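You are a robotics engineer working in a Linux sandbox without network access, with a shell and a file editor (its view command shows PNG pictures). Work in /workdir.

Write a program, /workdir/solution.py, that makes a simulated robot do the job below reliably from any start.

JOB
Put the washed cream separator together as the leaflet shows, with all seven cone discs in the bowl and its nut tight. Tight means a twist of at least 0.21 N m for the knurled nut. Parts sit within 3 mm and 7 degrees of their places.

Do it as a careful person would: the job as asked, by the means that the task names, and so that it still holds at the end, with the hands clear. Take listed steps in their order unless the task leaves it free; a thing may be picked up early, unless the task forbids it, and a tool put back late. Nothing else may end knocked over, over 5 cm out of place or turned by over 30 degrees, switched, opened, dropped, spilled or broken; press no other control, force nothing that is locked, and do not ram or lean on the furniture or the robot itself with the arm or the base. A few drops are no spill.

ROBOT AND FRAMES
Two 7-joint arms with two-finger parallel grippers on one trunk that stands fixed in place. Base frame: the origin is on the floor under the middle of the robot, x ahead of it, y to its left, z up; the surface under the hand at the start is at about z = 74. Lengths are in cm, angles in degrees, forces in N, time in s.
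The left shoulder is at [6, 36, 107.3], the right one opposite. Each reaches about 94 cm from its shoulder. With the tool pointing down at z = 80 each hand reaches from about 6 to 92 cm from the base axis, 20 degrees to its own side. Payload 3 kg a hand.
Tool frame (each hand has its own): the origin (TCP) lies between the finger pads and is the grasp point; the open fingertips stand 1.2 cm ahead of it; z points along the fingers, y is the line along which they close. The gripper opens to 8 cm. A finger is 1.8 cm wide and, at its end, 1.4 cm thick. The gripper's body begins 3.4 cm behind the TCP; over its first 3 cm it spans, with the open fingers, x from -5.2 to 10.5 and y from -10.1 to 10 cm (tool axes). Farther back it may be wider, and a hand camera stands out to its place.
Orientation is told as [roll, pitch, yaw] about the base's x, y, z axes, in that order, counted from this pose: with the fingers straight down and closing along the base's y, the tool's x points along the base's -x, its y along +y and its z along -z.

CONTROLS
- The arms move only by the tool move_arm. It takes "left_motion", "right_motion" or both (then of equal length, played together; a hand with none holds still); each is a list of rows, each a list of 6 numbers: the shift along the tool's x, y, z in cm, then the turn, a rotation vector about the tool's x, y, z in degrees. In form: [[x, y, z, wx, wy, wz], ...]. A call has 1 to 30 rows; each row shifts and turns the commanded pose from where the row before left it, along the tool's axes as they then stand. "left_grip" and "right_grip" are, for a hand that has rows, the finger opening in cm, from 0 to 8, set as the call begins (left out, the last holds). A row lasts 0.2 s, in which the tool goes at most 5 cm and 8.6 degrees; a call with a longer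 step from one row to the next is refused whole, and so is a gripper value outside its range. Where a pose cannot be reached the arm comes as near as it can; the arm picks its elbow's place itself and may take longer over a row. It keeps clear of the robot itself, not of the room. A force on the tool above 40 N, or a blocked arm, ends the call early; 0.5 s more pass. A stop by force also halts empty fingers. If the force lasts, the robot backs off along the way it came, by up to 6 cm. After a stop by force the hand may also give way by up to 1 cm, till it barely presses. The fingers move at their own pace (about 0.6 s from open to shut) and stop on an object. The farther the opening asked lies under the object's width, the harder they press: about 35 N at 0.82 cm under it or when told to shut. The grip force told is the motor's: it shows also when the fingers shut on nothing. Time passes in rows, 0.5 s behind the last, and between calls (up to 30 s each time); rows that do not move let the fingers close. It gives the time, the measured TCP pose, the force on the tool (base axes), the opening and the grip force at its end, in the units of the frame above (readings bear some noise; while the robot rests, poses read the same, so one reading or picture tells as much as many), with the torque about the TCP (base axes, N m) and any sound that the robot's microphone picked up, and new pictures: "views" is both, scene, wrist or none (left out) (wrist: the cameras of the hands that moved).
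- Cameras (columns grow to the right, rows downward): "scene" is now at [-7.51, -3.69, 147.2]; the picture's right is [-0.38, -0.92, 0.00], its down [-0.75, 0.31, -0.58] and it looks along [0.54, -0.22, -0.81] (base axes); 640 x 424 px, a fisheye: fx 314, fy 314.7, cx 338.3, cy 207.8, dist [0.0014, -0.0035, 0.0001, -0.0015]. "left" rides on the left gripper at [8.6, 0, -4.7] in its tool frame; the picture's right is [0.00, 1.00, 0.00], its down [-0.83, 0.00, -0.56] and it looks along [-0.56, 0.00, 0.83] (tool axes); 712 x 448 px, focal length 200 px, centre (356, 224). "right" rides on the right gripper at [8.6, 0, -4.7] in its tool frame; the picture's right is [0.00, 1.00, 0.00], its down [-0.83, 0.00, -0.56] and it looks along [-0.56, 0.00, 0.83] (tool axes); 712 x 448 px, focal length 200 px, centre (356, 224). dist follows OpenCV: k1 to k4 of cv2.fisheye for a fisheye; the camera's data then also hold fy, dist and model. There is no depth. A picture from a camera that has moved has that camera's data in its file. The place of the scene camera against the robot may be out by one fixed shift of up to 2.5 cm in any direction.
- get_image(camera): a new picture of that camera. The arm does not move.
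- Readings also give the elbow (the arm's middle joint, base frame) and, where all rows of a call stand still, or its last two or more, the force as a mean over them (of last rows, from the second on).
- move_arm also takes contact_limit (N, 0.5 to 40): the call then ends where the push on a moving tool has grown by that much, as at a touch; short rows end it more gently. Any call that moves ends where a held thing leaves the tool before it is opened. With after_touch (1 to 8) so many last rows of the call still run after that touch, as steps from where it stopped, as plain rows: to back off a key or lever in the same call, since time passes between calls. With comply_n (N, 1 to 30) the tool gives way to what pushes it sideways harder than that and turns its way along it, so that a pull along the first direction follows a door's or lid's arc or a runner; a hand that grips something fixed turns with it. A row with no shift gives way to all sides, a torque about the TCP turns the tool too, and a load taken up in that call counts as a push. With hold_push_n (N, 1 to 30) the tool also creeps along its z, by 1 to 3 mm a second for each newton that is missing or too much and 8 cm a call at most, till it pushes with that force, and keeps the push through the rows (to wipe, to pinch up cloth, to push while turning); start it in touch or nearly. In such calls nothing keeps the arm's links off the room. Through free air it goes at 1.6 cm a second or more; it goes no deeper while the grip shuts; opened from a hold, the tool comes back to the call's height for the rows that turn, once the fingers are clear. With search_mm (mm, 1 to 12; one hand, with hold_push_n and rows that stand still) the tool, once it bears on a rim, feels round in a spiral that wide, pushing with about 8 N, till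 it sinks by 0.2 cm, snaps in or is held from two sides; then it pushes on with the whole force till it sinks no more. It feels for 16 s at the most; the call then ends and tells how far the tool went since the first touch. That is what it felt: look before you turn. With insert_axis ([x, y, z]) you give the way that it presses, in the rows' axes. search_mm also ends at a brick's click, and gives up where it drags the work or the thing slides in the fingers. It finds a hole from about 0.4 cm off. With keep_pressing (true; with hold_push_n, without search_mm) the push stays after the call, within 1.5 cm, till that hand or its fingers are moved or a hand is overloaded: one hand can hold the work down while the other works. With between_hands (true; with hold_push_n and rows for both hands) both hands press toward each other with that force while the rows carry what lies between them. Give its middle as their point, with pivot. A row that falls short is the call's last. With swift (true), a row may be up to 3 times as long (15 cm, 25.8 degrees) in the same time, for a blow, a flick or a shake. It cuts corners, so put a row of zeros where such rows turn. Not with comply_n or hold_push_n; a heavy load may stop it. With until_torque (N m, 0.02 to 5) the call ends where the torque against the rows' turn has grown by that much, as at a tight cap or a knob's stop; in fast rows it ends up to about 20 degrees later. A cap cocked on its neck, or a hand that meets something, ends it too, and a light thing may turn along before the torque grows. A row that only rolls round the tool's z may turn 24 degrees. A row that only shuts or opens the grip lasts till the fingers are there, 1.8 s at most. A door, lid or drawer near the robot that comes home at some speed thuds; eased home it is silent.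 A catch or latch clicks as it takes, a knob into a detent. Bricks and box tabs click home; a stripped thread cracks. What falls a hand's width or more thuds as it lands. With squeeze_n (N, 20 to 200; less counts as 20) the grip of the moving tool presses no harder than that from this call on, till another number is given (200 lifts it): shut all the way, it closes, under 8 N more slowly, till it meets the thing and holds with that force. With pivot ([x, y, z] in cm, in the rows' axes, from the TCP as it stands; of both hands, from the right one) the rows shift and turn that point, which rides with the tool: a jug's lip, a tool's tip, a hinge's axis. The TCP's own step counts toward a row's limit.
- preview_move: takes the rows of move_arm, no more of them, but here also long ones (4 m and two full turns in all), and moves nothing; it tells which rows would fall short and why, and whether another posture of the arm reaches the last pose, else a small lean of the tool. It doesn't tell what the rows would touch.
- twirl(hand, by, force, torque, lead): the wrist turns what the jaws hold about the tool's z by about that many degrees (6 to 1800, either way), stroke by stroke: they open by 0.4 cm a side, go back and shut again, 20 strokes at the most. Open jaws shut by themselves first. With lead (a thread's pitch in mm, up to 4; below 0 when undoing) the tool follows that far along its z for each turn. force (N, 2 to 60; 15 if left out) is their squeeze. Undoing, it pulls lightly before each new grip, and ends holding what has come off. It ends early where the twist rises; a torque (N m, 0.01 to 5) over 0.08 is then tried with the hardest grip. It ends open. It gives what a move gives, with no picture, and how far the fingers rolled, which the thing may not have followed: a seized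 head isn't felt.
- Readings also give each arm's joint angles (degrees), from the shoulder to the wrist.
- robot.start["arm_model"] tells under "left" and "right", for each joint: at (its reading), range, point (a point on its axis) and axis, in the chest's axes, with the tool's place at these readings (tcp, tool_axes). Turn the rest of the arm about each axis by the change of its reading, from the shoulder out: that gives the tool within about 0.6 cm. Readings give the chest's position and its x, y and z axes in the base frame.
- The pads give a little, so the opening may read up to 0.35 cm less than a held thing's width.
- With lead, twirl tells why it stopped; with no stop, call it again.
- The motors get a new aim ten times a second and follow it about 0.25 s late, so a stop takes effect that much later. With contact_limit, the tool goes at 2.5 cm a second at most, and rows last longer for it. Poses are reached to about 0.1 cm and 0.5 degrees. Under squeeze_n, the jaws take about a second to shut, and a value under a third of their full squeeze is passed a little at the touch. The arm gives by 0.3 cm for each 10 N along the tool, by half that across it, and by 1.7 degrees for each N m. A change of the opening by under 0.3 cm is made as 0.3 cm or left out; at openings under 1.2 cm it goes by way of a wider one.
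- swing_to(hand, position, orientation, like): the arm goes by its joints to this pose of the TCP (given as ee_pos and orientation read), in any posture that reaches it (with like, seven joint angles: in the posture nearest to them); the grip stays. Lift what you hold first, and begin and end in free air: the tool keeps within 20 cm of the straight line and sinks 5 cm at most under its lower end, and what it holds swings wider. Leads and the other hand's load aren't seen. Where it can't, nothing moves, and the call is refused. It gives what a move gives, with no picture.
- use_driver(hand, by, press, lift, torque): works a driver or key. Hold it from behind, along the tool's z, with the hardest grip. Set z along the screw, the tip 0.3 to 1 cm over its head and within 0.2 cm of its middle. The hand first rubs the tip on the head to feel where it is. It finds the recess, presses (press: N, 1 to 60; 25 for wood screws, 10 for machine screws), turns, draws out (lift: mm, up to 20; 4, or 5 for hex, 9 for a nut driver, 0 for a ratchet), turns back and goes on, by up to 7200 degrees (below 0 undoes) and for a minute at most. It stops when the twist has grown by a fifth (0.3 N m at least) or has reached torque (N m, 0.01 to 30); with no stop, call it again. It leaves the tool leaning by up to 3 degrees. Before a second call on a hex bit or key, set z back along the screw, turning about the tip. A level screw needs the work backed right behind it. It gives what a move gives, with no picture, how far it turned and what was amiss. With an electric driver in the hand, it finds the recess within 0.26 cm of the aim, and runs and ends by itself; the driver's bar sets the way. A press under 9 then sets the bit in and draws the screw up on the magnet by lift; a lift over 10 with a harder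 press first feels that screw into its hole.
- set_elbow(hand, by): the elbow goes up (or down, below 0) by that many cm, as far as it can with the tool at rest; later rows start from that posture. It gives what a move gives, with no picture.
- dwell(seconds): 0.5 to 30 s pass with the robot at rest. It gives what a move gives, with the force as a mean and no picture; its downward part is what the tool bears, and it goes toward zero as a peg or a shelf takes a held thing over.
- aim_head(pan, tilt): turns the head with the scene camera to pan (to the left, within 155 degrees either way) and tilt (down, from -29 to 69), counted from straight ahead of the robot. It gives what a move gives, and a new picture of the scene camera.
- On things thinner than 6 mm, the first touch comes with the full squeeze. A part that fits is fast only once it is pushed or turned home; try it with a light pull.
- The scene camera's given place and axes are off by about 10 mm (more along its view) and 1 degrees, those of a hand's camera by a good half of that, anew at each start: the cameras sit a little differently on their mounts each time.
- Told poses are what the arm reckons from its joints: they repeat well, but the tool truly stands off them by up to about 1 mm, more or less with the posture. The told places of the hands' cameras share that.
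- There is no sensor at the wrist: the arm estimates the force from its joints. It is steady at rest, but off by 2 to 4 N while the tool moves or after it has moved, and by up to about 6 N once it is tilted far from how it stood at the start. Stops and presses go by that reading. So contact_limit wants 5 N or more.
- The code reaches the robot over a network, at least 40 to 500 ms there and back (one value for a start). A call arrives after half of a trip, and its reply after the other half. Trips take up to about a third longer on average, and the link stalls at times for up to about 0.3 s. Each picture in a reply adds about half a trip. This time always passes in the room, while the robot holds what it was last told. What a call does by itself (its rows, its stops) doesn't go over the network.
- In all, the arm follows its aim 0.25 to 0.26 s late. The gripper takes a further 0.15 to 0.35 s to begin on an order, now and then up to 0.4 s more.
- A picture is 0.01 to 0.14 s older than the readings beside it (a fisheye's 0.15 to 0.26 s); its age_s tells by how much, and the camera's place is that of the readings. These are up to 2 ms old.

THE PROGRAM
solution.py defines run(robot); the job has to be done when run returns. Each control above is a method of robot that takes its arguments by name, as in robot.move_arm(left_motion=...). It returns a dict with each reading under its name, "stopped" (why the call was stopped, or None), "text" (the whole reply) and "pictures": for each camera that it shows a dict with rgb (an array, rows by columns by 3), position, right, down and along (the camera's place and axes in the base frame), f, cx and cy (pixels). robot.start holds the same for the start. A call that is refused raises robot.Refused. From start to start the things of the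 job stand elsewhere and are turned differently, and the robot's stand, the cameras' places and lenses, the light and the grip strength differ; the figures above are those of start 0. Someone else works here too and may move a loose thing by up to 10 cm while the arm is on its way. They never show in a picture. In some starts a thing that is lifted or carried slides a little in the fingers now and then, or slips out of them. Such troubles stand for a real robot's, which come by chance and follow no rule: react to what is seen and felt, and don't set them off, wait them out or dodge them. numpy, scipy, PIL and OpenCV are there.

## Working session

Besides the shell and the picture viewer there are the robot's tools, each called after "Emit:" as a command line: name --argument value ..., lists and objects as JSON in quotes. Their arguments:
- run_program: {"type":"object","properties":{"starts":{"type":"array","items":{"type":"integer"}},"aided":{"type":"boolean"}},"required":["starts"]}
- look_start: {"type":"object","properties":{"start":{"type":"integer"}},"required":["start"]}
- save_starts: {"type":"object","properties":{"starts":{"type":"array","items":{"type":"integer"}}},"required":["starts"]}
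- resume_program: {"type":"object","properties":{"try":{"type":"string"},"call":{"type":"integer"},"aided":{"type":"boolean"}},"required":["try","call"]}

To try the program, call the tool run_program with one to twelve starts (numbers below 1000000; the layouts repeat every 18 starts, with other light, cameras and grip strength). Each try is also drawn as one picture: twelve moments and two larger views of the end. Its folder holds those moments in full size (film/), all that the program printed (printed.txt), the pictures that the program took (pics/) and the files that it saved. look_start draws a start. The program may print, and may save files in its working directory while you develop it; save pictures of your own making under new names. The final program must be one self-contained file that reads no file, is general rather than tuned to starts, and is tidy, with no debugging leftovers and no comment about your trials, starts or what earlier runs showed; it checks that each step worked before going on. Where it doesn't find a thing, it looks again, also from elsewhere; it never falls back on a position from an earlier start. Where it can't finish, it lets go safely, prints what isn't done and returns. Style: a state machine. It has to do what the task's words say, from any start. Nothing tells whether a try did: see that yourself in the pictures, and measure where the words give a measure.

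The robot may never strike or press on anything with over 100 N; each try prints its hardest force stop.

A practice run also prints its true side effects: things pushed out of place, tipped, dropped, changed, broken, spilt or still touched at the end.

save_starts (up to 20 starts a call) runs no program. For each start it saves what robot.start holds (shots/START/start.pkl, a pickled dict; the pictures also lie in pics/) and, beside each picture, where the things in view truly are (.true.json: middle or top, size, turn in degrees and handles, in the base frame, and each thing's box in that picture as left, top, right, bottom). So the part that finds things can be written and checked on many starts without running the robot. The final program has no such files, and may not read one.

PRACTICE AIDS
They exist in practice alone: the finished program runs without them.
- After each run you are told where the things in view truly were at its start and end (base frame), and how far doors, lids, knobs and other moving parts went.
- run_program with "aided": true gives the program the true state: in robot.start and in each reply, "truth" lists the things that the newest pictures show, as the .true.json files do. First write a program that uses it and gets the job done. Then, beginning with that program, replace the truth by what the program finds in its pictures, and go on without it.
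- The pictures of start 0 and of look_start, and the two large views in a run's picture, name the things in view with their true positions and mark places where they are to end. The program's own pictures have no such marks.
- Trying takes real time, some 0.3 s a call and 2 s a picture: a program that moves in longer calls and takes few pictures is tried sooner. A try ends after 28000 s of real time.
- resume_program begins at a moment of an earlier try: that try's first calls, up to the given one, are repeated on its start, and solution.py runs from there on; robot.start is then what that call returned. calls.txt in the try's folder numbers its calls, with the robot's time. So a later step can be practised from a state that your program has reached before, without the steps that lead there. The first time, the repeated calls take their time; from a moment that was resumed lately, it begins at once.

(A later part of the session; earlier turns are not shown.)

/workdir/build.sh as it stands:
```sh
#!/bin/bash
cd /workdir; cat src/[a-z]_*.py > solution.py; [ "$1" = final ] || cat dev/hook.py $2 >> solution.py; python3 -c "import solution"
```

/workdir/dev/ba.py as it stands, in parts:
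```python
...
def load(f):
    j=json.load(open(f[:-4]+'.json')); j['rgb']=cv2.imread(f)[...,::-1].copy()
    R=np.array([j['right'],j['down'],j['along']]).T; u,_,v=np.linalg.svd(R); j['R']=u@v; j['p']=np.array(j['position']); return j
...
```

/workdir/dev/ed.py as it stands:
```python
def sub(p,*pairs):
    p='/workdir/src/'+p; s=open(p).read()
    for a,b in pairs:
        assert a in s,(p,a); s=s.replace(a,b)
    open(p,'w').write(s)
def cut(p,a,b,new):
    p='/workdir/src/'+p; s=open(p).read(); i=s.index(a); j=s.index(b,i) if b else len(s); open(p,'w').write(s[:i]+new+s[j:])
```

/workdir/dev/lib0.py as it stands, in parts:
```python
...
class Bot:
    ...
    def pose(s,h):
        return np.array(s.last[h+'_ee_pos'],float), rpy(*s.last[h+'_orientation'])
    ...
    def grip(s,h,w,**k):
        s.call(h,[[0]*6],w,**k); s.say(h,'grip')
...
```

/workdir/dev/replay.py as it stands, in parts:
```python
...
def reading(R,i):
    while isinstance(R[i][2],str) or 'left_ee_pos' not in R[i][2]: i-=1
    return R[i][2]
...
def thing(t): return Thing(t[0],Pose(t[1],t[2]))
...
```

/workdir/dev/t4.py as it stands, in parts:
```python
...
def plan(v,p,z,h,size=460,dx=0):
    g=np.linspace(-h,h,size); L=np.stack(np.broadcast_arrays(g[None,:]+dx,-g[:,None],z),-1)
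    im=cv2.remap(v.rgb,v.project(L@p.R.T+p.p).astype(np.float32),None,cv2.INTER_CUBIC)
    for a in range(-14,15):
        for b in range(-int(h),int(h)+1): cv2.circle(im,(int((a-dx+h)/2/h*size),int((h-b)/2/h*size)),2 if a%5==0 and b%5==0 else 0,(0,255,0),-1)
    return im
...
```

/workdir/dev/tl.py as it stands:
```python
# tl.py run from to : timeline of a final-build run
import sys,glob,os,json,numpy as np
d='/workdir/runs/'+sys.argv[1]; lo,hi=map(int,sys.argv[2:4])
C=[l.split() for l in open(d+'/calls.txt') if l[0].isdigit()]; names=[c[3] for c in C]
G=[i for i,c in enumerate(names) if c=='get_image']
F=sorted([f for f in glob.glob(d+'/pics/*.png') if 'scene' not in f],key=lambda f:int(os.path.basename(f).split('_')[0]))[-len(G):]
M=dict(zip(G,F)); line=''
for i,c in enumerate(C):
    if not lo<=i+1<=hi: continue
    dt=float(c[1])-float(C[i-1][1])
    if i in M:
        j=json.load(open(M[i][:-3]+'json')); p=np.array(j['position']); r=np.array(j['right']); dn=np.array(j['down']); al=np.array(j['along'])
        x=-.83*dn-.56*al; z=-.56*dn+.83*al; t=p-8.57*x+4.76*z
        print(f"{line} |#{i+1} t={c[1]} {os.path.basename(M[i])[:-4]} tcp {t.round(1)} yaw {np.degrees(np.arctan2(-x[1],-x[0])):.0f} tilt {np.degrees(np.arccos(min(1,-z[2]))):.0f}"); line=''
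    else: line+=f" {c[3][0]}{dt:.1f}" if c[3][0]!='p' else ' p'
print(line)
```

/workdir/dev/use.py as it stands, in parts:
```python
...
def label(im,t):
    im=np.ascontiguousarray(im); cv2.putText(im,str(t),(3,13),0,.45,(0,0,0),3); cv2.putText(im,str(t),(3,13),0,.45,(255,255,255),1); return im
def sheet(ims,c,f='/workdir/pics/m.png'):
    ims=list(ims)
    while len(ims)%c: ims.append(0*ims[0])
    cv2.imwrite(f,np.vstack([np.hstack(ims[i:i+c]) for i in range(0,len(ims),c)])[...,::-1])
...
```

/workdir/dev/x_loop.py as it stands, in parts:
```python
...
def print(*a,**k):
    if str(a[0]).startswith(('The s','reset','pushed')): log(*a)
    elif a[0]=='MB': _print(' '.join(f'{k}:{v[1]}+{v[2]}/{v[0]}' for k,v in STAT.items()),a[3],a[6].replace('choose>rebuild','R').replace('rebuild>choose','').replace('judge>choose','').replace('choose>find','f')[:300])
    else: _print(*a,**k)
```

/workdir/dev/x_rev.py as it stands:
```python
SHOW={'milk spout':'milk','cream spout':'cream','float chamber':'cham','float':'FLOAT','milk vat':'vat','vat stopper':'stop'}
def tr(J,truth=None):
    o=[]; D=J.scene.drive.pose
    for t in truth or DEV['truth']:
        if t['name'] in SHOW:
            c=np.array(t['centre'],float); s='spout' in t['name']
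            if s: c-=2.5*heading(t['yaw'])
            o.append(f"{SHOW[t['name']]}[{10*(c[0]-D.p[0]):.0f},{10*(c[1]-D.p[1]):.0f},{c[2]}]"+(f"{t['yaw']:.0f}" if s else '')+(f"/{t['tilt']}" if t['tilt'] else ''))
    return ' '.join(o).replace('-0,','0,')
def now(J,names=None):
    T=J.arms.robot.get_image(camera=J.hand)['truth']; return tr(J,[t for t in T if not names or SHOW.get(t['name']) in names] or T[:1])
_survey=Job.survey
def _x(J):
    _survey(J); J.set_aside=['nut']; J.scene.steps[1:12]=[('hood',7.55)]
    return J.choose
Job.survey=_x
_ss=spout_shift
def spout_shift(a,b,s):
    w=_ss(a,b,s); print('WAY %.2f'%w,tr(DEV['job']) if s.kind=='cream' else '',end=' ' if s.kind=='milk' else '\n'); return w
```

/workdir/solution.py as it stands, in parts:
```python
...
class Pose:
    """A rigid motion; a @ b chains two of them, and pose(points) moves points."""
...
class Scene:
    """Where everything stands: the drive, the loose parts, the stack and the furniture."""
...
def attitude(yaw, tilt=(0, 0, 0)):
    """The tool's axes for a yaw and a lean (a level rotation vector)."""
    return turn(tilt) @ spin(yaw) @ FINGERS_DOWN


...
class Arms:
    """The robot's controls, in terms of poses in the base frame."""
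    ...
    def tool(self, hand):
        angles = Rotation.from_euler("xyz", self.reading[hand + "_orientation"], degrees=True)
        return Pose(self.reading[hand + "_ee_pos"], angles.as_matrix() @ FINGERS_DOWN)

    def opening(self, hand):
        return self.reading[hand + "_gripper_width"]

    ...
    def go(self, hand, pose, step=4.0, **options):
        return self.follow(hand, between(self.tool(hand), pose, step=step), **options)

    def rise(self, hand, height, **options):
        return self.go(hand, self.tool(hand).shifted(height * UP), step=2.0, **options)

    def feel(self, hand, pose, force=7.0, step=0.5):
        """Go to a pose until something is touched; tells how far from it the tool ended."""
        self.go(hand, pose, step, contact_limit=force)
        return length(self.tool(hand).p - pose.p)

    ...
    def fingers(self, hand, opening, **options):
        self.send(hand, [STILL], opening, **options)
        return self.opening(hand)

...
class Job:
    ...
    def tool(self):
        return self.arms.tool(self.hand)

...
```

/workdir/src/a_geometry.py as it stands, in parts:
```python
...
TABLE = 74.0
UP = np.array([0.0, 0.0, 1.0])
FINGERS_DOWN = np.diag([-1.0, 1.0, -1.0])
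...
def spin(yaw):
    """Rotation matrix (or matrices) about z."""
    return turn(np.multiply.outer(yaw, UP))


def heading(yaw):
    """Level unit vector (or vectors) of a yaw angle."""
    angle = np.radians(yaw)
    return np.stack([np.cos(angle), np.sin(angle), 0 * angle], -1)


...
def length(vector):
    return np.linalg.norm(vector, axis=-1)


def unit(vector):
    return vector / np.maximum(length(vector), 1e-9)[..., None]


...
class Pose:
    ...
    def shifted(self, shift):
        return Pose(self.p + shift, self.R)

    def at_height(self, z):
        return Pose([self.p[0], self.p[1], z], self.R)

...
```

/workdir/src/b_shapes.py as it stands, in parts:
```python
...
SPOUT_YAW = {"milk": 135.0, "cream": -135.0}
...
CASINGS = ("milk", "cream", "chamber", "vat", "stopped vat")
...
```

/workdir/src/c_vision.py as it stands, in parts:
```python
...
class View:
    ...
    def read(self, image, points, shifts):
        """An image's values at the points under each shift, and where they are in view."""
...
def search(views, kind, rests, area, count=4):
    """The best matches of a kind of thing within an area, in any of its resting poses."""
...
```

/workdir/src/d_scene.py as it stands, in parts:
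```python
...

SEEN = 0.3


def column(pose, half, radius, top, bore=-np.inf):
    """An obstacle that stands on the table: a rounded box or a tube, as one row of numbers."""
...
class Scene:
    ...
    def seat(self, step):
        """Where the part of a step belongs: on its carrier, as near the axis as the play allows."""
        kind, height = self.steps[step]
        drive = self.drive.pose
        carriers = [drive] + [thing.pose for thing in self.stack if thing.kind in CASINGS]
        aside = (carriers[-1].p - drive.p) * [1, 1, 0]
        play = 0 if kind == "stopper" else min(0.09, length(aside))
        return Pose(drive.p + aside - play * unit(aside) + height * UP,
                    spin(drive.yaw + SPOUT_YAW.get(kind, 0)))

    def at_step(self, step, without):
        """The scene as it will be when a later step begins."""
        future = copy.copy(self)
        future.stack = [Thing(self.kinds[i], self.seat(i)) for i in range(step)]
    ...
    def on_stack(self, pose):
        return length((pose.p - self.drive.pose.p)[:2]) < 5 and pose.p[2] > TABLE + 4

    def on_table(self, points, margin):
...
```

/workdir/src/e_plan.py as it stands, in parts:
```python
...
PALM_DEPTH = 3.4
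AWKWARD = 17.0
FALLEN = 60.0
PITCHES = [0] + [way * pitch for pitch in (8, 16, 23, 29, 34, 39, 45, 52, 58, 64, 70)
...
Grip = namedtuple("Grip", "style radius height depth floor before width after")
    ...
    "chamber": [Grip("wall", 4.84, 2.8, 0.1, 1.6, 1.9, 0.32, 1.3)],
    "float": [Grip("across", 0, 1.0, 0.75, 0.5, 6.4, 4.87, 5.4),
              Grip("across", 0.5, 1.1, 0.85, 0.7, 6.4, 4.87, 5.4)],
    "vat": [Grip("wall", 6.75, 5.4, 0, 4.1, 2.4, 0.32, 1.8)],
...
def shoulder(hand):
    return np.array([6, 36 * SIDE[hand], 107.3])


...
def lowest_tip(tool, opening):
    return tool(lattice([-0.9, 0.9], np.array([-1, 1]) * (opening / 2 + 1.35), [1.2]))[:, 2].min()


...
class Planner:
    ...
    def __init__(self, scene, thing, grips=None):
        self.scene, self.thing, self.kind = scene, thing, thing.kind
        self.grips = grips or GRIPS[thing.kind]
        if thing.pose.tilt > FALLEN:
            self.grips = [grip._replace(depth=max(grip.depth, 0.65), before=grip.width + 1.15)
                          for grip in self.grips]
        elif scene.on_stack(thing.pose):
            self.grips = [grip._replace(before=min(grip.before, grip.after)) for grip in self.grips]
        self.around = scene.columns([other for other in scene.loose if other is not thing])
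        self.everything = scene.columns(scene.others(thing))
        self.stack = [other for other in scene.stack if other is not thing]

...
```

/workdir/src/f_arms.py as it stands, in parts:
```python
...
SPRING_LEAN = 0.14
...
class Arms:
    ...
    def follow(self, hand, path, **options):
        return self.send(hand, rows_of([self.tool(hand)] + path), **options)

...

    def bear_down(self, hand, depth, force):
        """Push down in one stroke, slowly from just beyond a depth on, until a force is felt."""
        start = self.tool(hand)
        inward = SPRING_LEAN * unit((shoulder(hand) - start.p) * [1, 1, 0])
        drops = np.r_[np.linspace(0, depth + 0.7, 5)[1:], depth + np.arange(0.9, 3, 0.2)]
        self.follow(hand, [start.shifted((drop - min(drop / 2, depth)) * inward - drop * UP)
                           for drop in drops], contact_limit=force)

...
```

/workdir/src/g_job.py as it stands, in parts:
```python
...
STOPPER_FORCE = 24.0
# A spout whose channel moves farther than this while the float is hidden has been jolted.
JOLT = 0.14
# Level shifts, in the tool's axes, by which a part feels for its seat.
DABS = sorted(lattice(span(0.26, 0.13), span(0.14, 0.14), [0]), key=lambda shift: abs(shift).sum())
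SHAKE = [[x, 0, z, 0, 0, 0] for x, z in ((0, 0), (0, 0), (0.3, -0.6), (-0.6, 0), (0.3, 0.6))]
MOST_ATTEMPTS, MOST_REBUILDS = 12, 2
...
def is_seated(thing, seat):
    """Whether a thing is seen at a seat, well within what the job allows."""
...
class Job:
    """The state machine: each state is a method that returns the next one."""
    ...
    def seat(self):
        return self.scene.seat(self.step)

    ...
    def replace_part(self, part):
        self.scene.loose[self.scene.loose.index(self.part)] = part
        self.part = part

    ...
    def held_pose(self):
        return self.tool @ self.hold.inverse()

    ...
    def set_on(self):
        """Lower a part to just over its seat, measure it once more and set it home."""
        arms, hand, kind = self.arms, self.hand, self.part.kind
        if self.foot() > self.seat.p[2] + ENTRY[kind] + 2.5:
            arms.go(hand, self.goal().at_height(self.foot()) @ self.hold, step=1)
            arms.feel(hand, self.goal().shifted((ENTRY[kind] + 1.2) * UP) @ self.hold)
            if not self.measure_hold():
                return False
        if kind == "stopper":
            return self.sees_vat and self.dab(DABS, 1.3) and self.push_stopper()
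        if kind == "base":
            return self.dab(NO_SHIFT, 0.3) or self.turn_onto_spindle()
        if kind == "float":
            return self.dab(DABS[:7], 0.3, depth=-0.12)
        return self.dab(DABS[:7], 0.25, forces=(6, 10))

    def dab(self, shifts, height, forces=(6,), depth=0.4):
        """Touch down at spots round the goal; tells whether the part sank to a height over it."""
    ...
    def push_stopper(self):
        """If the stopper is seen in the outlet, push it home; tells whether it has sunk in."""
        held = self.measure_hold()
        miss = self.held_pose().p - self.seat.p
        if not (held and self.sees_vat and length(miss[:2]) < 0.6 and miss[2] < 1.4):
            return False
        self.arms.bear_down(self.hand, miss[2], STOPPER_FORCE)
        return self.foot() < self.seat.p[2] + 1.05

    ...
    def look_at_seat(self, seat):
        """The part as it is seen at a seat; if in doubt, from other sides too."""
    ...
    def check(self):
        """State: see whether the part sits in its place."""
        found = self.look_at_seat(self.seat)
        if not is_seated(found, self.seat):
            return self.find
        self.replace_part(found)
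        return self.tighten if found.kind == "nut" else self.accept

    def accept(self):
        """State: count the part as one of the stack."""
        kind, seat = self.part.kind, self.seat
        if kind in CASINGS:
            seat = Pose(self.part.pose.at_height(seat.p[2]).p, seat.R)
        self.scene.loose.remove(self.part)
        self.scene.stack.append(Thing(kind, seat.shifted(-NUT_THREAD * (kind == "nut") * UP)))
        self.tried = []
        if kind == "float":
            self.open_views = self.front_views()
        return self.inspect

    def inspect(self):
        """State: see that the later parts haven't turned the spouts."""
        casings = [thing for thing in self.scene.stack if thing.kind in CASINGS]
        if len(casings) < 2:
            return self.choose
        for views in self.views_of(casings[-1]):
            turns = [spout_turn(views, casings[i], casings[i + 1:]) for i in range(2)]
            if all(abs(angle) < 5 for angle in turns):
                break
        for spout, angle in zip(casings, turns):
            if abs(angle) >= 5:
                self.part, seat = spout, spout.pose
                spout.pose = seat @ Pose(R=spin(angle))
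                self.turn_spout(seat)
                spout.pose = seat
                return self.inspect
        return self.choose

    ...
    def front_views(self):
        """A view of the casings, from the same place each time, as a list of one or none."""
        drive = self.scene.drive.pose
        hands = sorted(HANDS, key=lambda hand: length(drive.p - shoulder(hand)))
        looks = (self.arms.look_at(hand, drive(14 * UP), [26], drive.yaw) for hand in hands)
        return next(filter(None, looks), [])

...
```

```bash
cd /workdir && cat > dev/x_gap.py <<'E'
def run(robot):
    A=Arms(robot,Scene()); h='right'
    def T():
        t=robot.get_image(camera=h)['truth']
        return {x['name']:x for x in t}
    A.fingers(h,5.4); print(A.opening(h),A.reading['stopped'],A.reading['right_ft_force'])
    A.rise(h,3); t=T(); c=np.array(t['float chamber']['centre'],float); print(c,t['float']['centre'])
    for w in (5.3,5.7,6.1,5.3):
        A.go(h,Pose([c[0],c[1],94.5],attitude(23)),step=1,grip=w); A.fingers(h,w)
        A.feel(h,Pose([c[0],c[1],92.0],attitude(23)),step=.3); o=[]
        for z in np.arange(91.8,90.5,-.1):
            A.go(h,Pose([c[0],c[1],z],attitude(23))); A.reading=robot.dwell(seconds=.5); f=A.reading[h+'_ft_force'][2]
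            o.append(f"{A.tool(h).p[2]:.2f}:{f:.1f}")
            if f>9: break
        A.rise(h,3); t=T(); c=np.array(t['float chamber']['centre'],float)
        print(w,A.opening(h),' '.join(o),c,t['float']['centre'])
    A.go(h,Pose([c[0]+2,c[1]+.8,94.],attitude(23,[0,0,0])),step=1,grip=8); T()
E
./build.sh final; cat dev/x_gap.py >> solution.py
```

```text
(no output)
```

Emit:
resume_program --try "068_start144" --call 289 --aided true

```text
start 144: the program ran to its end; ended at 865 s after 89 calls; force stops 1, the hardest at 75 N; side effects: none; picture: runs/072_start144/film.png
truly, at the start (base frame, cm): bowl base middle [80.5, -8.8, 78.6], turned 111.0 degrees; rubber ring middle [77.5, 14.2, 76.1], turned -61.0 degrees; cone disc middle [64.1, 23.9, 77.0], turned -108.0 degrees; cone disc middle [61.8, 17.0, 77.0], turned -108.0 degrees; cone disc middle [59.5, 10.2, 77.0], turned -108.0 degrees; cone disc middle [57.3, 3.4, 77.0], turned -108.0 degrees; cone disc middle [56.8, 26.3, 77.0], turned -108.0 degrees; cone disc middle [54.6, 19.4, 77.0], turned -108.0 degrees; cone disc middle [52.3, 12.6, 77.0], turned -108.0 degrees; necked disc middle [50.1, 5.7, 77.4], turned -108.0 degrees; bowl hood middle [59.2, 36.0, 77.0], turned 12.0 degrees; milk spout middle [76.2, -28.6, 76.8], turned -152.0 degrees; cream spout middle [57.3, -28.6, 76.2], turned -104.0 degrees; float chamber middle [62.6, -48.4, 75.7], turned 15.0 degrees; float middle [44.6, -14.8, 74.8], turned -1.0 degrees; milk vat middle [83.7, -47.9, 77.1], turned -72.0 degrees
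truly, at the end (base frame, cm): milk spout middle [64.3, -5.2, 82.7], turned 136.0 degrees; cream spout middle [64.3, -8.7, 87.1], turned -134.0 degrees; float chamber middle [65.9, -6.9, 90.3], turned 1.0 degrees; float middle [65.8, -7.0, 90.5], turned -7.0 degrees; milk vat middle [83.7, -47.9, 77.1], turned -72.0 degrees; vat stopper middle [74.2, 20.2, 78.9], turned -61.0 degrees; small draining board middle [78.1, 13.2, 75.3], turned -61.0 degrees; draining board middle [57.1, 14.8, 76.2], turned -108.0 degrees; separator leaflet middle [99.6, 6.4, 87.3], turned -92.0 degrees
5.89 stopped in row 1 (right hand): the force on the tool passed its limit at 75 N (the readings are from after the stop); the commanded pose is now the measured one [3.5, 1.7, 1.9]
[66.  -6.8 90.3] [66.0, -6.9, 93.5]
5.3 5.29 91.82:2.0 91.69:2.1 91.60:1.1 91.47:0.5 91.40:0.6 91.40:1.4 91.39:5.2 91.39:10.6 [66.  -6.8 90.3] [65.9, -6.8, 90.5]
5.7 5.67 91.83:1.0 91.73:2.3 91.60:0.0 91.49:-0.2 91.39:-0.8 91.37:3.8 91.38:5.6 91.38:9.4 [66.  -6.8 90.3] [65.9, -6.9, 90.5]
6.1 6.08 91.80:1.5 91.70:0.0 91.63:1.7 91.48:1.3 91.42:3.5 91.42:5.6 91.43:8.8 91.40:13.4 [66.  -6.9 90.3] [65.8, -6.9, 90.5]
5.3 5.29 91.82:0.7 91.70:0.9 91.57:0.8 91.48:0.7 91.41:0.9 91.38:2.1 91.38:5.3 91.37:10.8 [65.9 -6.9 90.3] [65.8, -7.0, 90.5]
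```

```bash
cd /workdir; for s in 150 153; do echo == $s; python3 dev/tl.py 068_start$s 30 700 | sed 's/_left tcp/L/; s/_right tcp/R/' | awk '/t[0-9][0-9]\./{f=1} f' | grep -v "^ p m[0-9.]* |.*\(1[01][0-9]\.[0-9]\|9[4-9]\.[0-9]\)\] yaw.*XX" | head -42 | cut -c1-150; done
```

```text
== 150
 p m1.4 m1.2 m1.6 t52.4 m0.8 t61.3 m0.8 t48.9 m1.0 m1.6 m1.4 m1.7 m1.4 m1.4 m1.4 m1.4 m1.5 m1.4 m1.4 m1.4 m1.4 m1.0 m1.4 |#250 t=578.9 289L [71.2  2.9
 m4.6 p m4.2 |#254 t=588.0 294R [ 73.5 -16.9  85. ] yaw 38 tilt 0
 p m3.3 |#257 t=591.5 297R [72.1 -8.8 96.1] yaw -22 tilt 0
 p m2.8 |#260 t=594.6 300R [ 73.3 -17.   96.1] yaw 38 tilt 0
 p m3.4 |#263 t=598.3 303R [ 79.6 -20.6  95.9] yaw 113 tilt 9
 p m4.8 |#266 t=603.5 306R [78.9 -8.9 91. ] yaw -28 tilt 10
 p m2.4 |#269 t=606.2 309R [ 78.6 -12.7  90.9] yaw 18 tilt 10
 p m2.4 |#272 t=608.9 312R [ 81.  -15.5  91.1] yaw 63 tilt 9
 p m3.0 |#275 t=621.5 316R [ 79.3 -15.3  85. ] yaw 38 tilt 0
 m2.7 m1.8 m1.4 m4.8 |#280 t=632.2 321R [65.3  8.8 93.7] yaw -45 tilt 0
 m1.4 m4.2 |#283 t=637.9 324R [65.4  8.8 84.8] yaw -45 tilt 0
 m1.5 m2.8 m1.2 m1.4 |#288 t=644.8 329R [65.3  8.7 89. ] yaw -45 tilt 0
 p m2.6 |#291 t=648.2 332R [52.  -3.8 84.6] yaw -45 tilt 7
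 m2.7 m1.8 m1.2 m5.1 |#296 t=659.1 338R [65.8 -2.  93.4] yaw 45 tilt 7
 m1.7 m2.8 |#299 t=663.7 341R [66.1 -1.9 89.4] yaw 45 tilt 15
 m1.7 m2.9 m1.2 m1.4 |#304 t=671.0 346R [65.9 -2.  93.6] yaw 44 tilt 15
 |#305 t=671.4 347R [65.9 -2.  93.6] yaw 44 tilt 15
 p m3.6 |#308 t=676.4 350R [ 67.6 -44.7  85.1] yaw 38 tilt 0
 m2.9 m1.8 m1.2 m5.6 |#313 t=688.0 355R [68.7 -1.1 93.7] yaw -30 tilt 0
 m1.8 m2.8 m1.2 m1.4 |#318 t=695.3 361R [68.8 -1.1 97.6] yaw -30 tilt 0
 |#319 t=695.6 362R [68.8 -1.1 97.6] yaw -30 tilt 0
 p m6.2 |#322 t=703.4 365R [ 59.6 -22.1  83.9] yaw 135 tilt 7
 m2.9 m2.1 m1.4 m5.9 |#327 t=715.8 370R [70.8  3.1 95.4] yaw 30 tilt 8
 m1.3 m1.6 |#330 t=718.8 373R [71.   3.1 93.2] yaw 30 tilt 8
 m1.5 m1.6 m1.3 m1.4 |#335 t=724.7 378R [71.   3.1 97.6] yaw 30 tilt 8
 m4.5 p m4.4 |#339 t=733.8 383L [ 65.1   3.  104.8] yaw -0 tilt 0
 |#340 t=734.0 384R [ 31.9 -45.9 108. ] yaw 0 tilt 0
 m4.4 p m4.6 |#344 t=743.2 388R [ 67.7   2.8 101. ] yaw -21 tilt 10
 p m4.8 |#347 t=749.8 391R [ 78.8 -31.7  87.4] yaw 53 tilt 0
 m2.7 m2.0 m1.2 m5.4 |#352 t=761.2 396R [64.3  3.1 99. ] yaw 90 tilt 0
 m1.9 m2.6 m1.2 m1.4 |#357 t=768.4 401R [ 64.3   2.8 102.7] yaw 90 tilt 0
 |#358 t=768.8 402R [ 64.3   2.8 102.7] yaw 90 tilt 0
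 p m4.6 |#361 t=774.6 406R [ 67.5   2.9 105. ] yaw -20 tilt 10
 m5.8 p m4.3 |#365 t=785.0 410L [81.3 35.4 90. ] yaw 0 tilt 8
 m2.8 m1.9 m1.2 m5.6 |#370 t=796.6 415L [ 71.4   2.9 106. ] yaw -30 tilt 8
 m1.3 m2.2 |#373 t=800.2 418L [ 71.1   3.  102. ] yaw -30 tilt 7
 m1.5 m2.5 |#376 t=804.3 421L [ 71.    2.9 100.4] yaw -30 tilt 8
 m2.7 m1.2 m1.4 |#380 t=809.7 425L [ 71.1   3.  105. ] yaw -30 tilt 8
 |#381 t=810.1 426L [ 71.1   3.  105. ] yaw -30 tilt 8
 p m3.5 |#384 t=814.6 429L [ 69.1   2.2 105.5] yaw 20 tilt 0
 p m1.8 |#387 t=818.4 433L [ 65.1   2.9 104.7] yaw 0 tilt 0
 p m2.5 |#390 t=821.1 436L [ 61.5  -0.6 114.7] yaw 38 tilt 10
== 153
 p m1.6 m1.0 m1.6 t61.6 m0.8 t52.5 m0.8 t48.2 m1.0 m1.2 m1.4 m1.2 m1.4 m1.4 m1.4 m1.4 m1.4 m1.4 m1.4 m1.4 m1.6 m1.0 m1.4 |#251 t=613.3 290R [ 65.9 -17
 p m2.5 |#254 t=617.3 293R [ 61.7 -34.9  85.1] yaw -0 tilt 0
 m2.9 m2.0 m1.2 m4.1 |#259 t=627.6 299R [ 60.1 -11.2  93.7] yaw -45 tilt 0
 m1.4 m4.2 |#262 t=633.2 302R [ 60.1 -11.3  84.8] yaw -45 tilt 0
 m1.6 m2.9 m1.2 m1.4 |#267 t=640.4 307R [ 60.3 -11.3  88.9] yaw -45 tilt 0
 p m6.1 |#270 t=647.4 310R [ 55.8 -37.9  84.7] yaw 132 tilt 0
 m2.9 m1.8 m1.2 m4.7 |#275 t=658.1 315R [ 60.9 -22.1  93.4] yaw 45 tilt 0
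 m1.4 m2.2 |#278 t=661.8 319R [ 60.8 -22.2  89.4] yaw 45 tilt 0
 m1.7 m2.8 m1.2 m1.4 |#283 t=669.0 324R [ 60.8 -22.1  93.5] yaw 45 tilt 0
 |#284 t=669.4 325R [ 60.8 -22.1  93.5] yaw 45 tilt 0
 p m3.6 |#287 t=674.2 328R [ 63.  -63.4  85.2] yaw 16 tilt 0
 m2.9 m1.8 m1.2 m5.4 |#292 t=685.6 333R [ 67.2 -21.7  93.6] yaw 15 tilt 0
 m1.7 m3.0 m1.2 m1.4 |#297 t=693.0 338R [ 67.1 -21.6  97.6] yaw 15 tilt 0
 |#298 t=693.4 339R [ 67.1 -21.6  97.6] yaw 15 tilt 0
 p m5.7 |#301 t=701.0 343R [53.8 -8.7 83.9] yaw 112 tilt 16
 m2.8 m1.9 m2.3 m6.1 |#306 t=714.2 348R [ 66.2 -16.9  95.5] yaw 15 tilt 15
 m1.4 m1.6 |#309 t=717.3 351R [ 66.2 -16.8  93.1] yaw 15 tilt 15
 m1.6 m1.6 m1.5 m1.4 |#314 t=723.5 356R [ 66.3 -16.8  97.6] yaw 15 tilt 16
 p m2.4 |#317 t=726.4 359R [ 59.9 -17.  104.7] yaw 0 tilt 0
 |#318 t=726.5 360R [ 59.9 -17.  104.8] yaw 0 tilt 0
 p m4.8 |#321 t=732.6 363R [ 78.9 -43.9  87.6] yaw 75 tilt 0
 m2.9 m1.8 m1.2 m5.4 |#326 t=744.0 369R [ 63.4 -10.6  98.9] yaw 23 tilt 0
 m1.7 m2.5 m1.1 m1.4 |#331 t=750.8 374R [ 63.3 -10.7 102.8] yaw 23 tilt 0
 |#332 t=751.2 375R [ 63.3 -10.7 102.8] yaw 23 tilt 0
 p m3.7 |#335 t=756.6 378R [76.3  3.8 90. ] yaw -23 tilt 16
 m2.7 m2.0 m1.2 m5.2 |#340 t=767.8 383R [ 65.8 -16.9 106.1] yaw 37 tilt 16
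 m1.2 m2.5 |#343 t=771.5 386R [ 65.9 -17.  102. ] yaw 38 tilt 15
 m1.5 m2.4 |#346 t=775.5 389R [ 65.8 -17.  100.4] yaw 37 tilt 15
 m3.0 m1.2 m1.4 |#350 t=781.2 394R [ 65.8 -17.  105.3] yaw 37 tilt 15
 |#351 t=781.5 395R [ 65.8 -17.  105.3] yaw 37 tilt 15
 p m3.6 |#354 t=786.4 398R [ 63.8 -16.3 105.4] yaw -20 tilt 0
 p m1.8 |#357 t=790.1 401R [ 59.8 -16.9 104.7] yaw -1 tilt 0
 p m2.2 |#360 t=792.7 404R [ 59.3 -11.9 115.6] yaw -37 tilt 0
 p m3.2 |#363 t=796.2 407R [ 59.5 -22.1 115.6] yaw 37 tilt 0
 p m3.2 |#366 t=799.7 410R [ 69.1 -24.6 115.6] yaw 113 tilt 0
 p m5.2 |#369 t=805.2 413R [ 64.  -15.2 107.3] yaw -42 tilt 0
 p m2.8 |#372 t=808.3 416R [ 63.4 -17.8 107.4] yaw 17 tilt 0
 p m3.3 |#375 t=811.9 419R [ 66.1 -19.6 107.4] yaw 93 tilt 0
 p m4.0 |#378 t=825.1 423R [ 65.7 -17.  107.3] yaw 15 tilt 0
 m3.0 m2.0 m1.0 m1.0 m4.4 |#384 t=836.5 429R [ 65.8 -39.1  84.5] yaw -0 tilt 0
 m1.3 m2.8 m2.0 m1.0 m1.4 p m3.6 |#392 t=848.8 437R [ 60.4 -11.  110.5] yaw -47 tilt 0
 p m2.4 |#395 t=851.5 440R [ 57.7 -16.6 110.4] yaw -3 tilt 0
```

```bash
cd /workdir && python3 - <<'E'
exec(open('/workdir/dev/use.py').read())
ims=[]
for run,a,b in (('068_start150',383,433),('068_start153',359,401)):
    P=[cv2.imread(glob.glob(f'runs/{run}/pics/{n:03d}_*.png')[0])[::-1,::-1,::-1] for n in (a,b)]
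    C=[cv2.resize(p[170:330,266:446],None,fx=2.6,fy=2.6,interpolation=cv2.INTER_CUBIC) for p in P]
    d=np.clip(128+2*(C[1].astype(int)-C[0]),0,255).astype(np.uint8)
    ims+=[label(C[0],f'{run} {a}'),label(C[1],b),d]
sheet(ims,3)
E
```

```text
(no output)
```

View /workdir/pics/m.png

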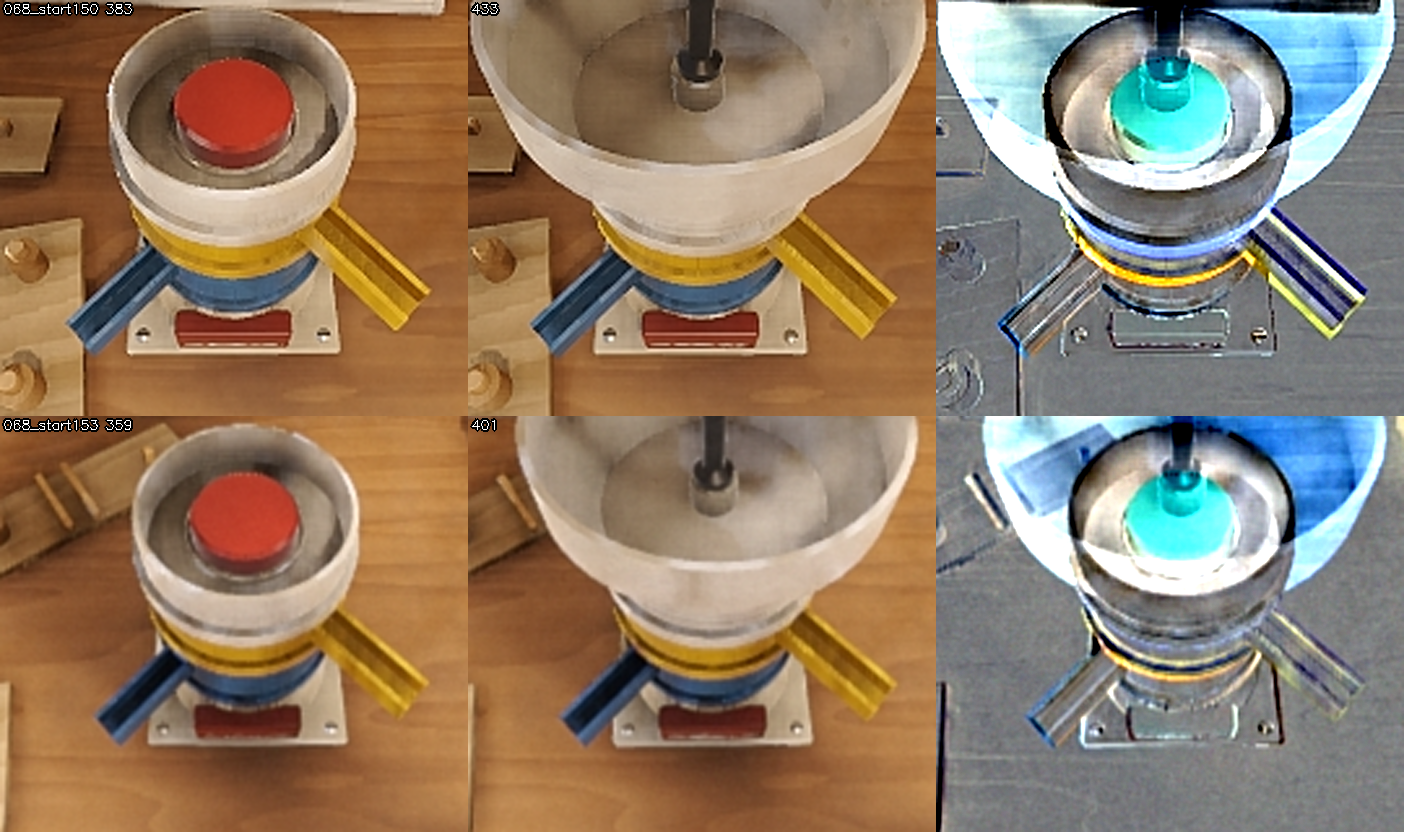

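```bash
cd /workdir && python3 - <<'E'
exec(open('dev/ed.py').read())
sub('e_plan.py',("""    "float": [Grip("across", 0, 1.0, 0.75, 0.5, 6.4, 4.87, 5.4),
""","""    "float": [Grip("across", 0, 1.0, 0.75, 0.6, 6.4, 4.87, 5.4),
"""),("""            self.grips = [grip._replace(before=min(grip.before, grip.after)) for grip in self.grips]
""","""            self.grips = [grip._replace(before=min(grip.before, grip.after)) for grip in self.grips]
            if self.kind == "float":
                self.grips = [grip._replace(floor=OVER_GUIDE) for grip in self.grips]
"""),("""AWKWARD = 17.0
""","""# Fingertips this far over the float's seat are clear of the guide ring that surrounds it.
OVER_GUIDE = 0.9
AWKWARD = 17.0
"""))
sub('g_job.py',("""            return self.dab(DABS[:7], 0.3, depth=-0.12)
""","""            drop = max(0.15, OVER_GUIDE + 0.05 - lowest_tip(self.hold, self.plan.grip.after))
            return self.dab(DABS[:7], drop + 0.25, depth=-drop)
"""),("""        self.tried = []
        if kind == "float":
            self.open_views = self.front_views()
        return self.inspect
""","""        self.tried = []
        return self.inspect
"""),("""        casings = [thing for thing in self.scene.stack if thing.kind in CASINGS]
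        if len(casings) < 2:
            return self.choose
""","""        casings = [thing for thing in self.scene.stack if thing.kind in CASINGS]
        if len(casings) < 2:
            return self.choose
        if self.scene.stack[-1].kind == "float":
            self.open_views = self.front_views()
"""))
E
cat > /tmp/off.py <<'E'
import glob,pickle,re,numpy as np,collections
N={'milk spout':'milk','cream spout':'cream','float chamber':'chamber','float':'float','milk vat':'vat'}
D=collections.defaultdict(list)
for f in sorted(glob.glob('runs/0[4-6]*/rec.pkl')):
    try: R=pickle.load(open(f,'rb')); L=open(f[:-7]+'log.txt').read()
    except Exception as e: continue
    m=re.search(r'survey drive \[\s*(\S+)\s+(\S+)',L)
    if not m: continue
    est=np.array([float(m[1]),float(m[2])]); ax=est.round(); D['drive'].append((est-ax,)*2)
    for m in re.finditer(r'#(\d+) refit_seated (milk|cream|chamber|float|vat) score (\S+) d \[(.*?)\] rot \[(.*?)\] err \[(.*?)\] truetilt 0\n(?!  #\d+ refit_seated|  !! check)',L):
        r=R[int(m[1])][2]
        for t in r.get('truth',[]):
            if N.get(t['name'])==m[2]:
                c=np.array(t['centre'][:2],float)
                if 'spout' in t['name']: c-=2.5*np.array([np.cos(np.radians(t['yaw'])),np.sin(np.radians(t['yaw']))])
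                e=np.array(m[6].split(),float)[:2]; D[m[2]].append((c-ax,c+e-est))
for k,v in D.items():
    a=np.array(v); t=np.linalg.norm(a[:,0],axis=1); s=np.linalg.norm(a[:,1],axis=1)
    print(k,len(v),'true pct',np.percentile(t,[50,80,90,97,100]).round(2),'seen',np.percentile(s,[50,80,90,97,100]).round(2),'err rms',(a[:,0]-a[:,1]).std(0).round(3),'mean',a[:,0].mean(0).round(2),'seen where true>.24',s[t>.24].round(2))
E
python3 /tmp/off.py
```

```text
drive 67 true pct [0.05 0.09 0.11 0.11 0.15] seen [0.05 0.09 0.11 0.11 0.15] err rms [0. 0.] mean [-0.03 -0.01] seen where true>.24 []
milk 74 true pct [0.08 0.08 0.1  0.14 0.15] seen [0.1  0.17 0.21 0.23 0.25] err rms [0.049 0.046] mean [ 0.01 -0.  ] seen where true>.24 []
cream 101 true pct [0.1  0.18 0.21 0.27 0.3 ] seen [0.14 0.19 0.21 0.26 0.31] err rms [0.039 0.04 ] mean [0.03 0.01] seen where true>.24 [0.26 0.22 0.26 0.31 0.14 0.3  0.19 0.2 ]
chamber 102 true pct [0.1  0.14 0.2  0.22 0.32] seen [0.08 0.14 0.17 0.23 0.29] err rms [0.051 0.046] mean [ 0.01 -0.  ] seen where true>.24 [0.24]
float 103 true pct [0.1  0.14 0.14 0.2  0.28] seen [0.07 0.12 0.14 0.19 0.22] err rms [0.053 0.055] mean [-0.03 -0.01] seen where true>.24 [0.17]
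vat 66 true pct [0.1  0.14 0.22 0.28 0.36] seen [0.07 0.12 0.14 0.26 0.28] err rms [0.06  0.045] mean [-0.02  0.01] seen where true>.24 [0.28 0.27 0.09]
```

```bash
cd /workdir && python3 - <<'E'
exec(open('dev/ed.py').read())
sub('d_scene.py',("""        drive = self.drive.pose
        carriers = [drive] + [thing.pose for thing in self.stack if thing.kind in CASINGS]
        aside = (carriers[-1].p - drive.p) * [1, 1, 0]
        play = 0 if kind == "stopper" else min(0.09, length(aside))
        return Pose(drive.p + aside - play * unit(aside) + height * UP,
                    spin(drive.yaw + SPOUT_YAW.get(kind, 0)))
""","""        drive = self.drive.pose
        carrier = [drive, *(thing.pose for thing in self.stack if thing.kind in CASINGS)][-1]
        foot = carrier.p + self.inward(carrier, 0 if kind == "stopper" else PLAY)
        return Pose(foot, spin(drive.yaw + SPOUT_YAW.get(kind, 0))).at_height(drive.p[2] + height)

    def inward(self, pose, most=np.inf):
        \"\"\"The level shift from a pose towards the drive's axis, up to a length.\"\"\"
        shift = (self.drive.pose.p - pose.p) * [1, 1, 0]
        return min(most, length(shift)) * unit(shift)
"""),("""SEEN = 0.3
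""","""SEEN = 0.3
# How far a casing can be shifted on the one that carries it.
PLAY = 0.09
"""),("""        return length((pose.p - self.drive.pose.p)[:2]) < 5 and pose.p[2] > TABLE + 4
""","""        return length(self.inward(pose)) < 5 and pose.p[2] > TABLE + 4
"""))
sub('f_arms.py',("""    def bear_down(self, hand, depth, force):
        \"\"\"Push down in one stroke, slowly from just beyond a depth on, until a force is felt.\"\"\"
        start = self.tool(hand)
        inward = SPRING_LEAN * unit((shoulder(hand) - start.p) * [1, 1, 0])
        drops = np.r_[np.linspace(0, depth + 0.7, 5)[1:], depth + np.arange(0.9, 3, 0.2)]
        self.follow(hand, [start.shifted((drop - min(drop / 2, depth)) * inward - drop * UP)
""","""    def bear_down(self, hand, depth, force, shift=0.0):
        \"\"\"Push down in one stroke, slowly from just beyond a depth on, until a force is felt.\"\"\"
        start = self.tool(hand).shifted(shift)
        inward = SPRING_LEAN * unit((shoulder(hand) - start.p) * [1, 1, 0])
        drops = np.r_[np.linspace(0, depth + 0.7, 5)[1:], depth + np.arange(0.9, 3, 0.2)]
        self.follow(hand, [start.shifted((drop - min(drop / 2, depth)) * inward - drop * UP)
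"""))
sub('g_job.py',("""        self.arms.bear_down(self.hand, miss[2], STOPPER_FORCE)
""","""        centring = self.scene.inward(self.held_pose(), PLAY)
        self.arms.bear_down(self.hand, miss[2], STOPPER_FORCE, centring)
"""),("""        \"\"\"State: see whether the part sits in its place.\"\"\"
        found = self.look_at_seat(self.seat)
        if not is_seated(found, self.seat):
            return self.find
        self.replace_part(found)
""","""        \"\"\"State: see whether the part sits in its place; one near the limit is set on again.\"\"\"
        found = self.look_at_seat(self.seat)
        if not is_seated(found, self.seat):
            return self.find
        self.replace_part(found)
        off_axis = length(self.scene.inward(found.pose)) > OFF_AXIS
        if off_axis and found.kind in CASINGS[1:] and len(self.tried) < 3:
            return self.choose
"""),("""JOLT = 0.14
""","""JOLT = 0.14
# The plays of the casings add up; farther from the axis than this, little margin is left.
OFF_AXIS = 0.22
"""))
E
cat > dev/x_short.py <<'E'
_ps=Job.push_stopper
def _p(J):
    r=_ps(J); DEV['was']=tr(J); return r
Job.push_stopper=_p
_ss2=_ss
def spout_shift(a,b,s):
    w=_ss2(a,b,s); print('%.2f'%w,end=' '); return w
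_rel=Job.release
def _r(J):
    if J.part.kind=='float' and J.scene.on_stack(J.plan.goal): print('tips %.2f foot %.2f tilt %.0f'%(lowest_tip(J.tool,5.4)-90.2,J.foot()-J.seat.p[2],Pose(R=J.tool.R@FINGERS_DOWN).tilt),end='; ')
    return _rel(J)
_r.__name__='release'; Job.release=_r
_acc=Job.accept
def _a(J):
    if J.part.kind=='float': print(now(J,['cham','FLOAT']),end='; ')
    if J.part.kind=='float' and DEV.setdefault('again',0)<AGAIN:
        DEV['again']+=1; J.tried=[]; return J.choose
    return _acc(J)
AGAIN=3
_a.__name__='accept'; Job.accept=_a
_fin=Job.finish
def _f(J):
    print('\n',DEV.get('was','')[15:],'->',now(J)); return _fin(J)
_f.__name__='finish'; Job.finish=_f
def tr(J,truth=None):
    o=[]; D=J.scene.drive.pose.p.round()
    for t in truth or DEV['truth']:
        if t['name'] in SHOW:
            c=np.array(t['centre'],float); s='spout' in t['name']
            if s: c-=2.5*heading(t['yaw'])
            o.append(f"{SHOW[t['name']][:2]}[{10*(c[0]-D[0]):.0f},{10*(c[1]-D[1]):.0f}]"+('' if c[2] in(82.7,87.1,90.3,90.5,94.4,96.0) else f'z{c[2]}')+(f"{t['yaw']:.0f}" if s else '')+(f"/{t['tilt']}" if t['tilt'] else ''))
    return ' '.join(o).replace('-0','0')
E
./build.sh dev "dev/x_rev.py dev/x_short.py"; python3 dev/unused.py; awk 'length>100' src/*.py; cat dev/t_plan.py | head -30
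```

```text
unused ['_', '__call__', '__init__', '__matmul__']
undefined []
exec(open('/workdir/dev/use.py').read())
class Rb: start={}
for n in (map(int,sys.argv[1:]) if sys.argv[1:] else range(18)):
    J=Job(Rb); S=J.scene=loadscene(n); S.place_boards(); o=''; t0=time.time()
    while J.step<len(STEPS):
        x=next(J.options(),None); k=STEPS[J.step][0]
        if not x: o+=k+':NONE '; t=J.loose_parts(J.step)[0]
        else:
            t,P=x; J.hand=P.hand; tilt=Pose(R=P.place.R@FINGERS_DOWN).tilt
            o+=(t.kind[:2]+':' if t.kind!='disc' else '')+P.hand[0].upper()+(f"{tilt:.0f}" if tilt>1 else '')+(f"({P.cost:.0f})" if P.cost>6 else '')+('* ' if not S.on_stack(P.goal) else ' ')
            if not S.on_stack(P.goal): S.loose[S.loose.index(t)]=Thing(t.kind,P.goal); continue
        S.loose.remove(t); S.stack.append(Thing(k,S.seat(J.step)))
    print(n,o,round(time.time()-t0),flush=True)
```

```bash
cd /workdir && (OMP_NUM_THREADS=1 python3 dev/t_plan.py 0 1 2 3 4 5 6 7 8 > /tmp/p1.txt 2>&1 & OMP_NUM_THREADS=1 python3 dev/t_plan.py 9 10 11 12 13 14 15 16 17 > /tmp/p2.txt 2>&1; wait); cat /tmp/p1.txt /tmp/p2.txt | sed 's/ba:.*nu:/nu:/'
```

```text
0 nu:L mi:R cr:R8 ch:R fl:R8 va:R st:L8  10
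1 nu:L16 mi:R cr:R8 ch:R fl:R16(7) va:R st:L  13
2 nu:R23(15)* nu:L mi:R* mi:L cr:R8 ch:R fl:R va:R st:L  24
3 nu:L23(15)* nu:L8 mi:R(6) cr:R8(8) ch:R8 fl:R8 va:R st:L  16
4 nu:R8 mi:R cr:R ch:R fl:R16(12) va:R st:L8  12
5 mi:R8* nu:L16 mi:L cr:R8(9) ch:R fl:R8 va:R st:L  17
6 cr:L* nu:L mi:R cr:R8 ch:R fl:R8 va:R st:L8  10
7 nu:R mi:R cr:R8 ch:R fl:R va:R st:L8  9
8 ho:L34(25)* mi:R* nu:L8 mi:R cr:R ch:R fl:R16(12) va:R23(12) st:L8  19
9 mi:R* fl:L16(15)* nu:R8 mi:R cr:R ch:R fl:L16(7) va:R st:R16(9)  29
10 nu:R mi:R cr:R8 ch:R16 fl:L8(6) va:R st:L  17
11 mi:R(9)* nu:L8 mi:L cr:R ch:R8 fl:R va:R st:L  19
12 nu:R mi:R cr:R8 ch:R fl:R8 va:R st:L8  13
13 mi:R(9)* nu:L mi:R cr:R8(8) ch:R8 fl:R23(10) va:R st:R  21
14 mi:R(7)* cr:R16(15)* nu:L8 mi:R cr:R8(7) ch:R8 fl:L8 va:R st:L  30
15 nu:R mi:R(7) cr:R8(11) ch:R8 fl:R8 va:R st:R  11
16 mi:R8(7)* nu:L mi:R cr:R8 ch:R8 fl:R8 va:R st:L  21
17 cr:L(13)* nu:R mi:R cr:R(6) ch:R8 fl:R16(7) va:R st:L  18
```

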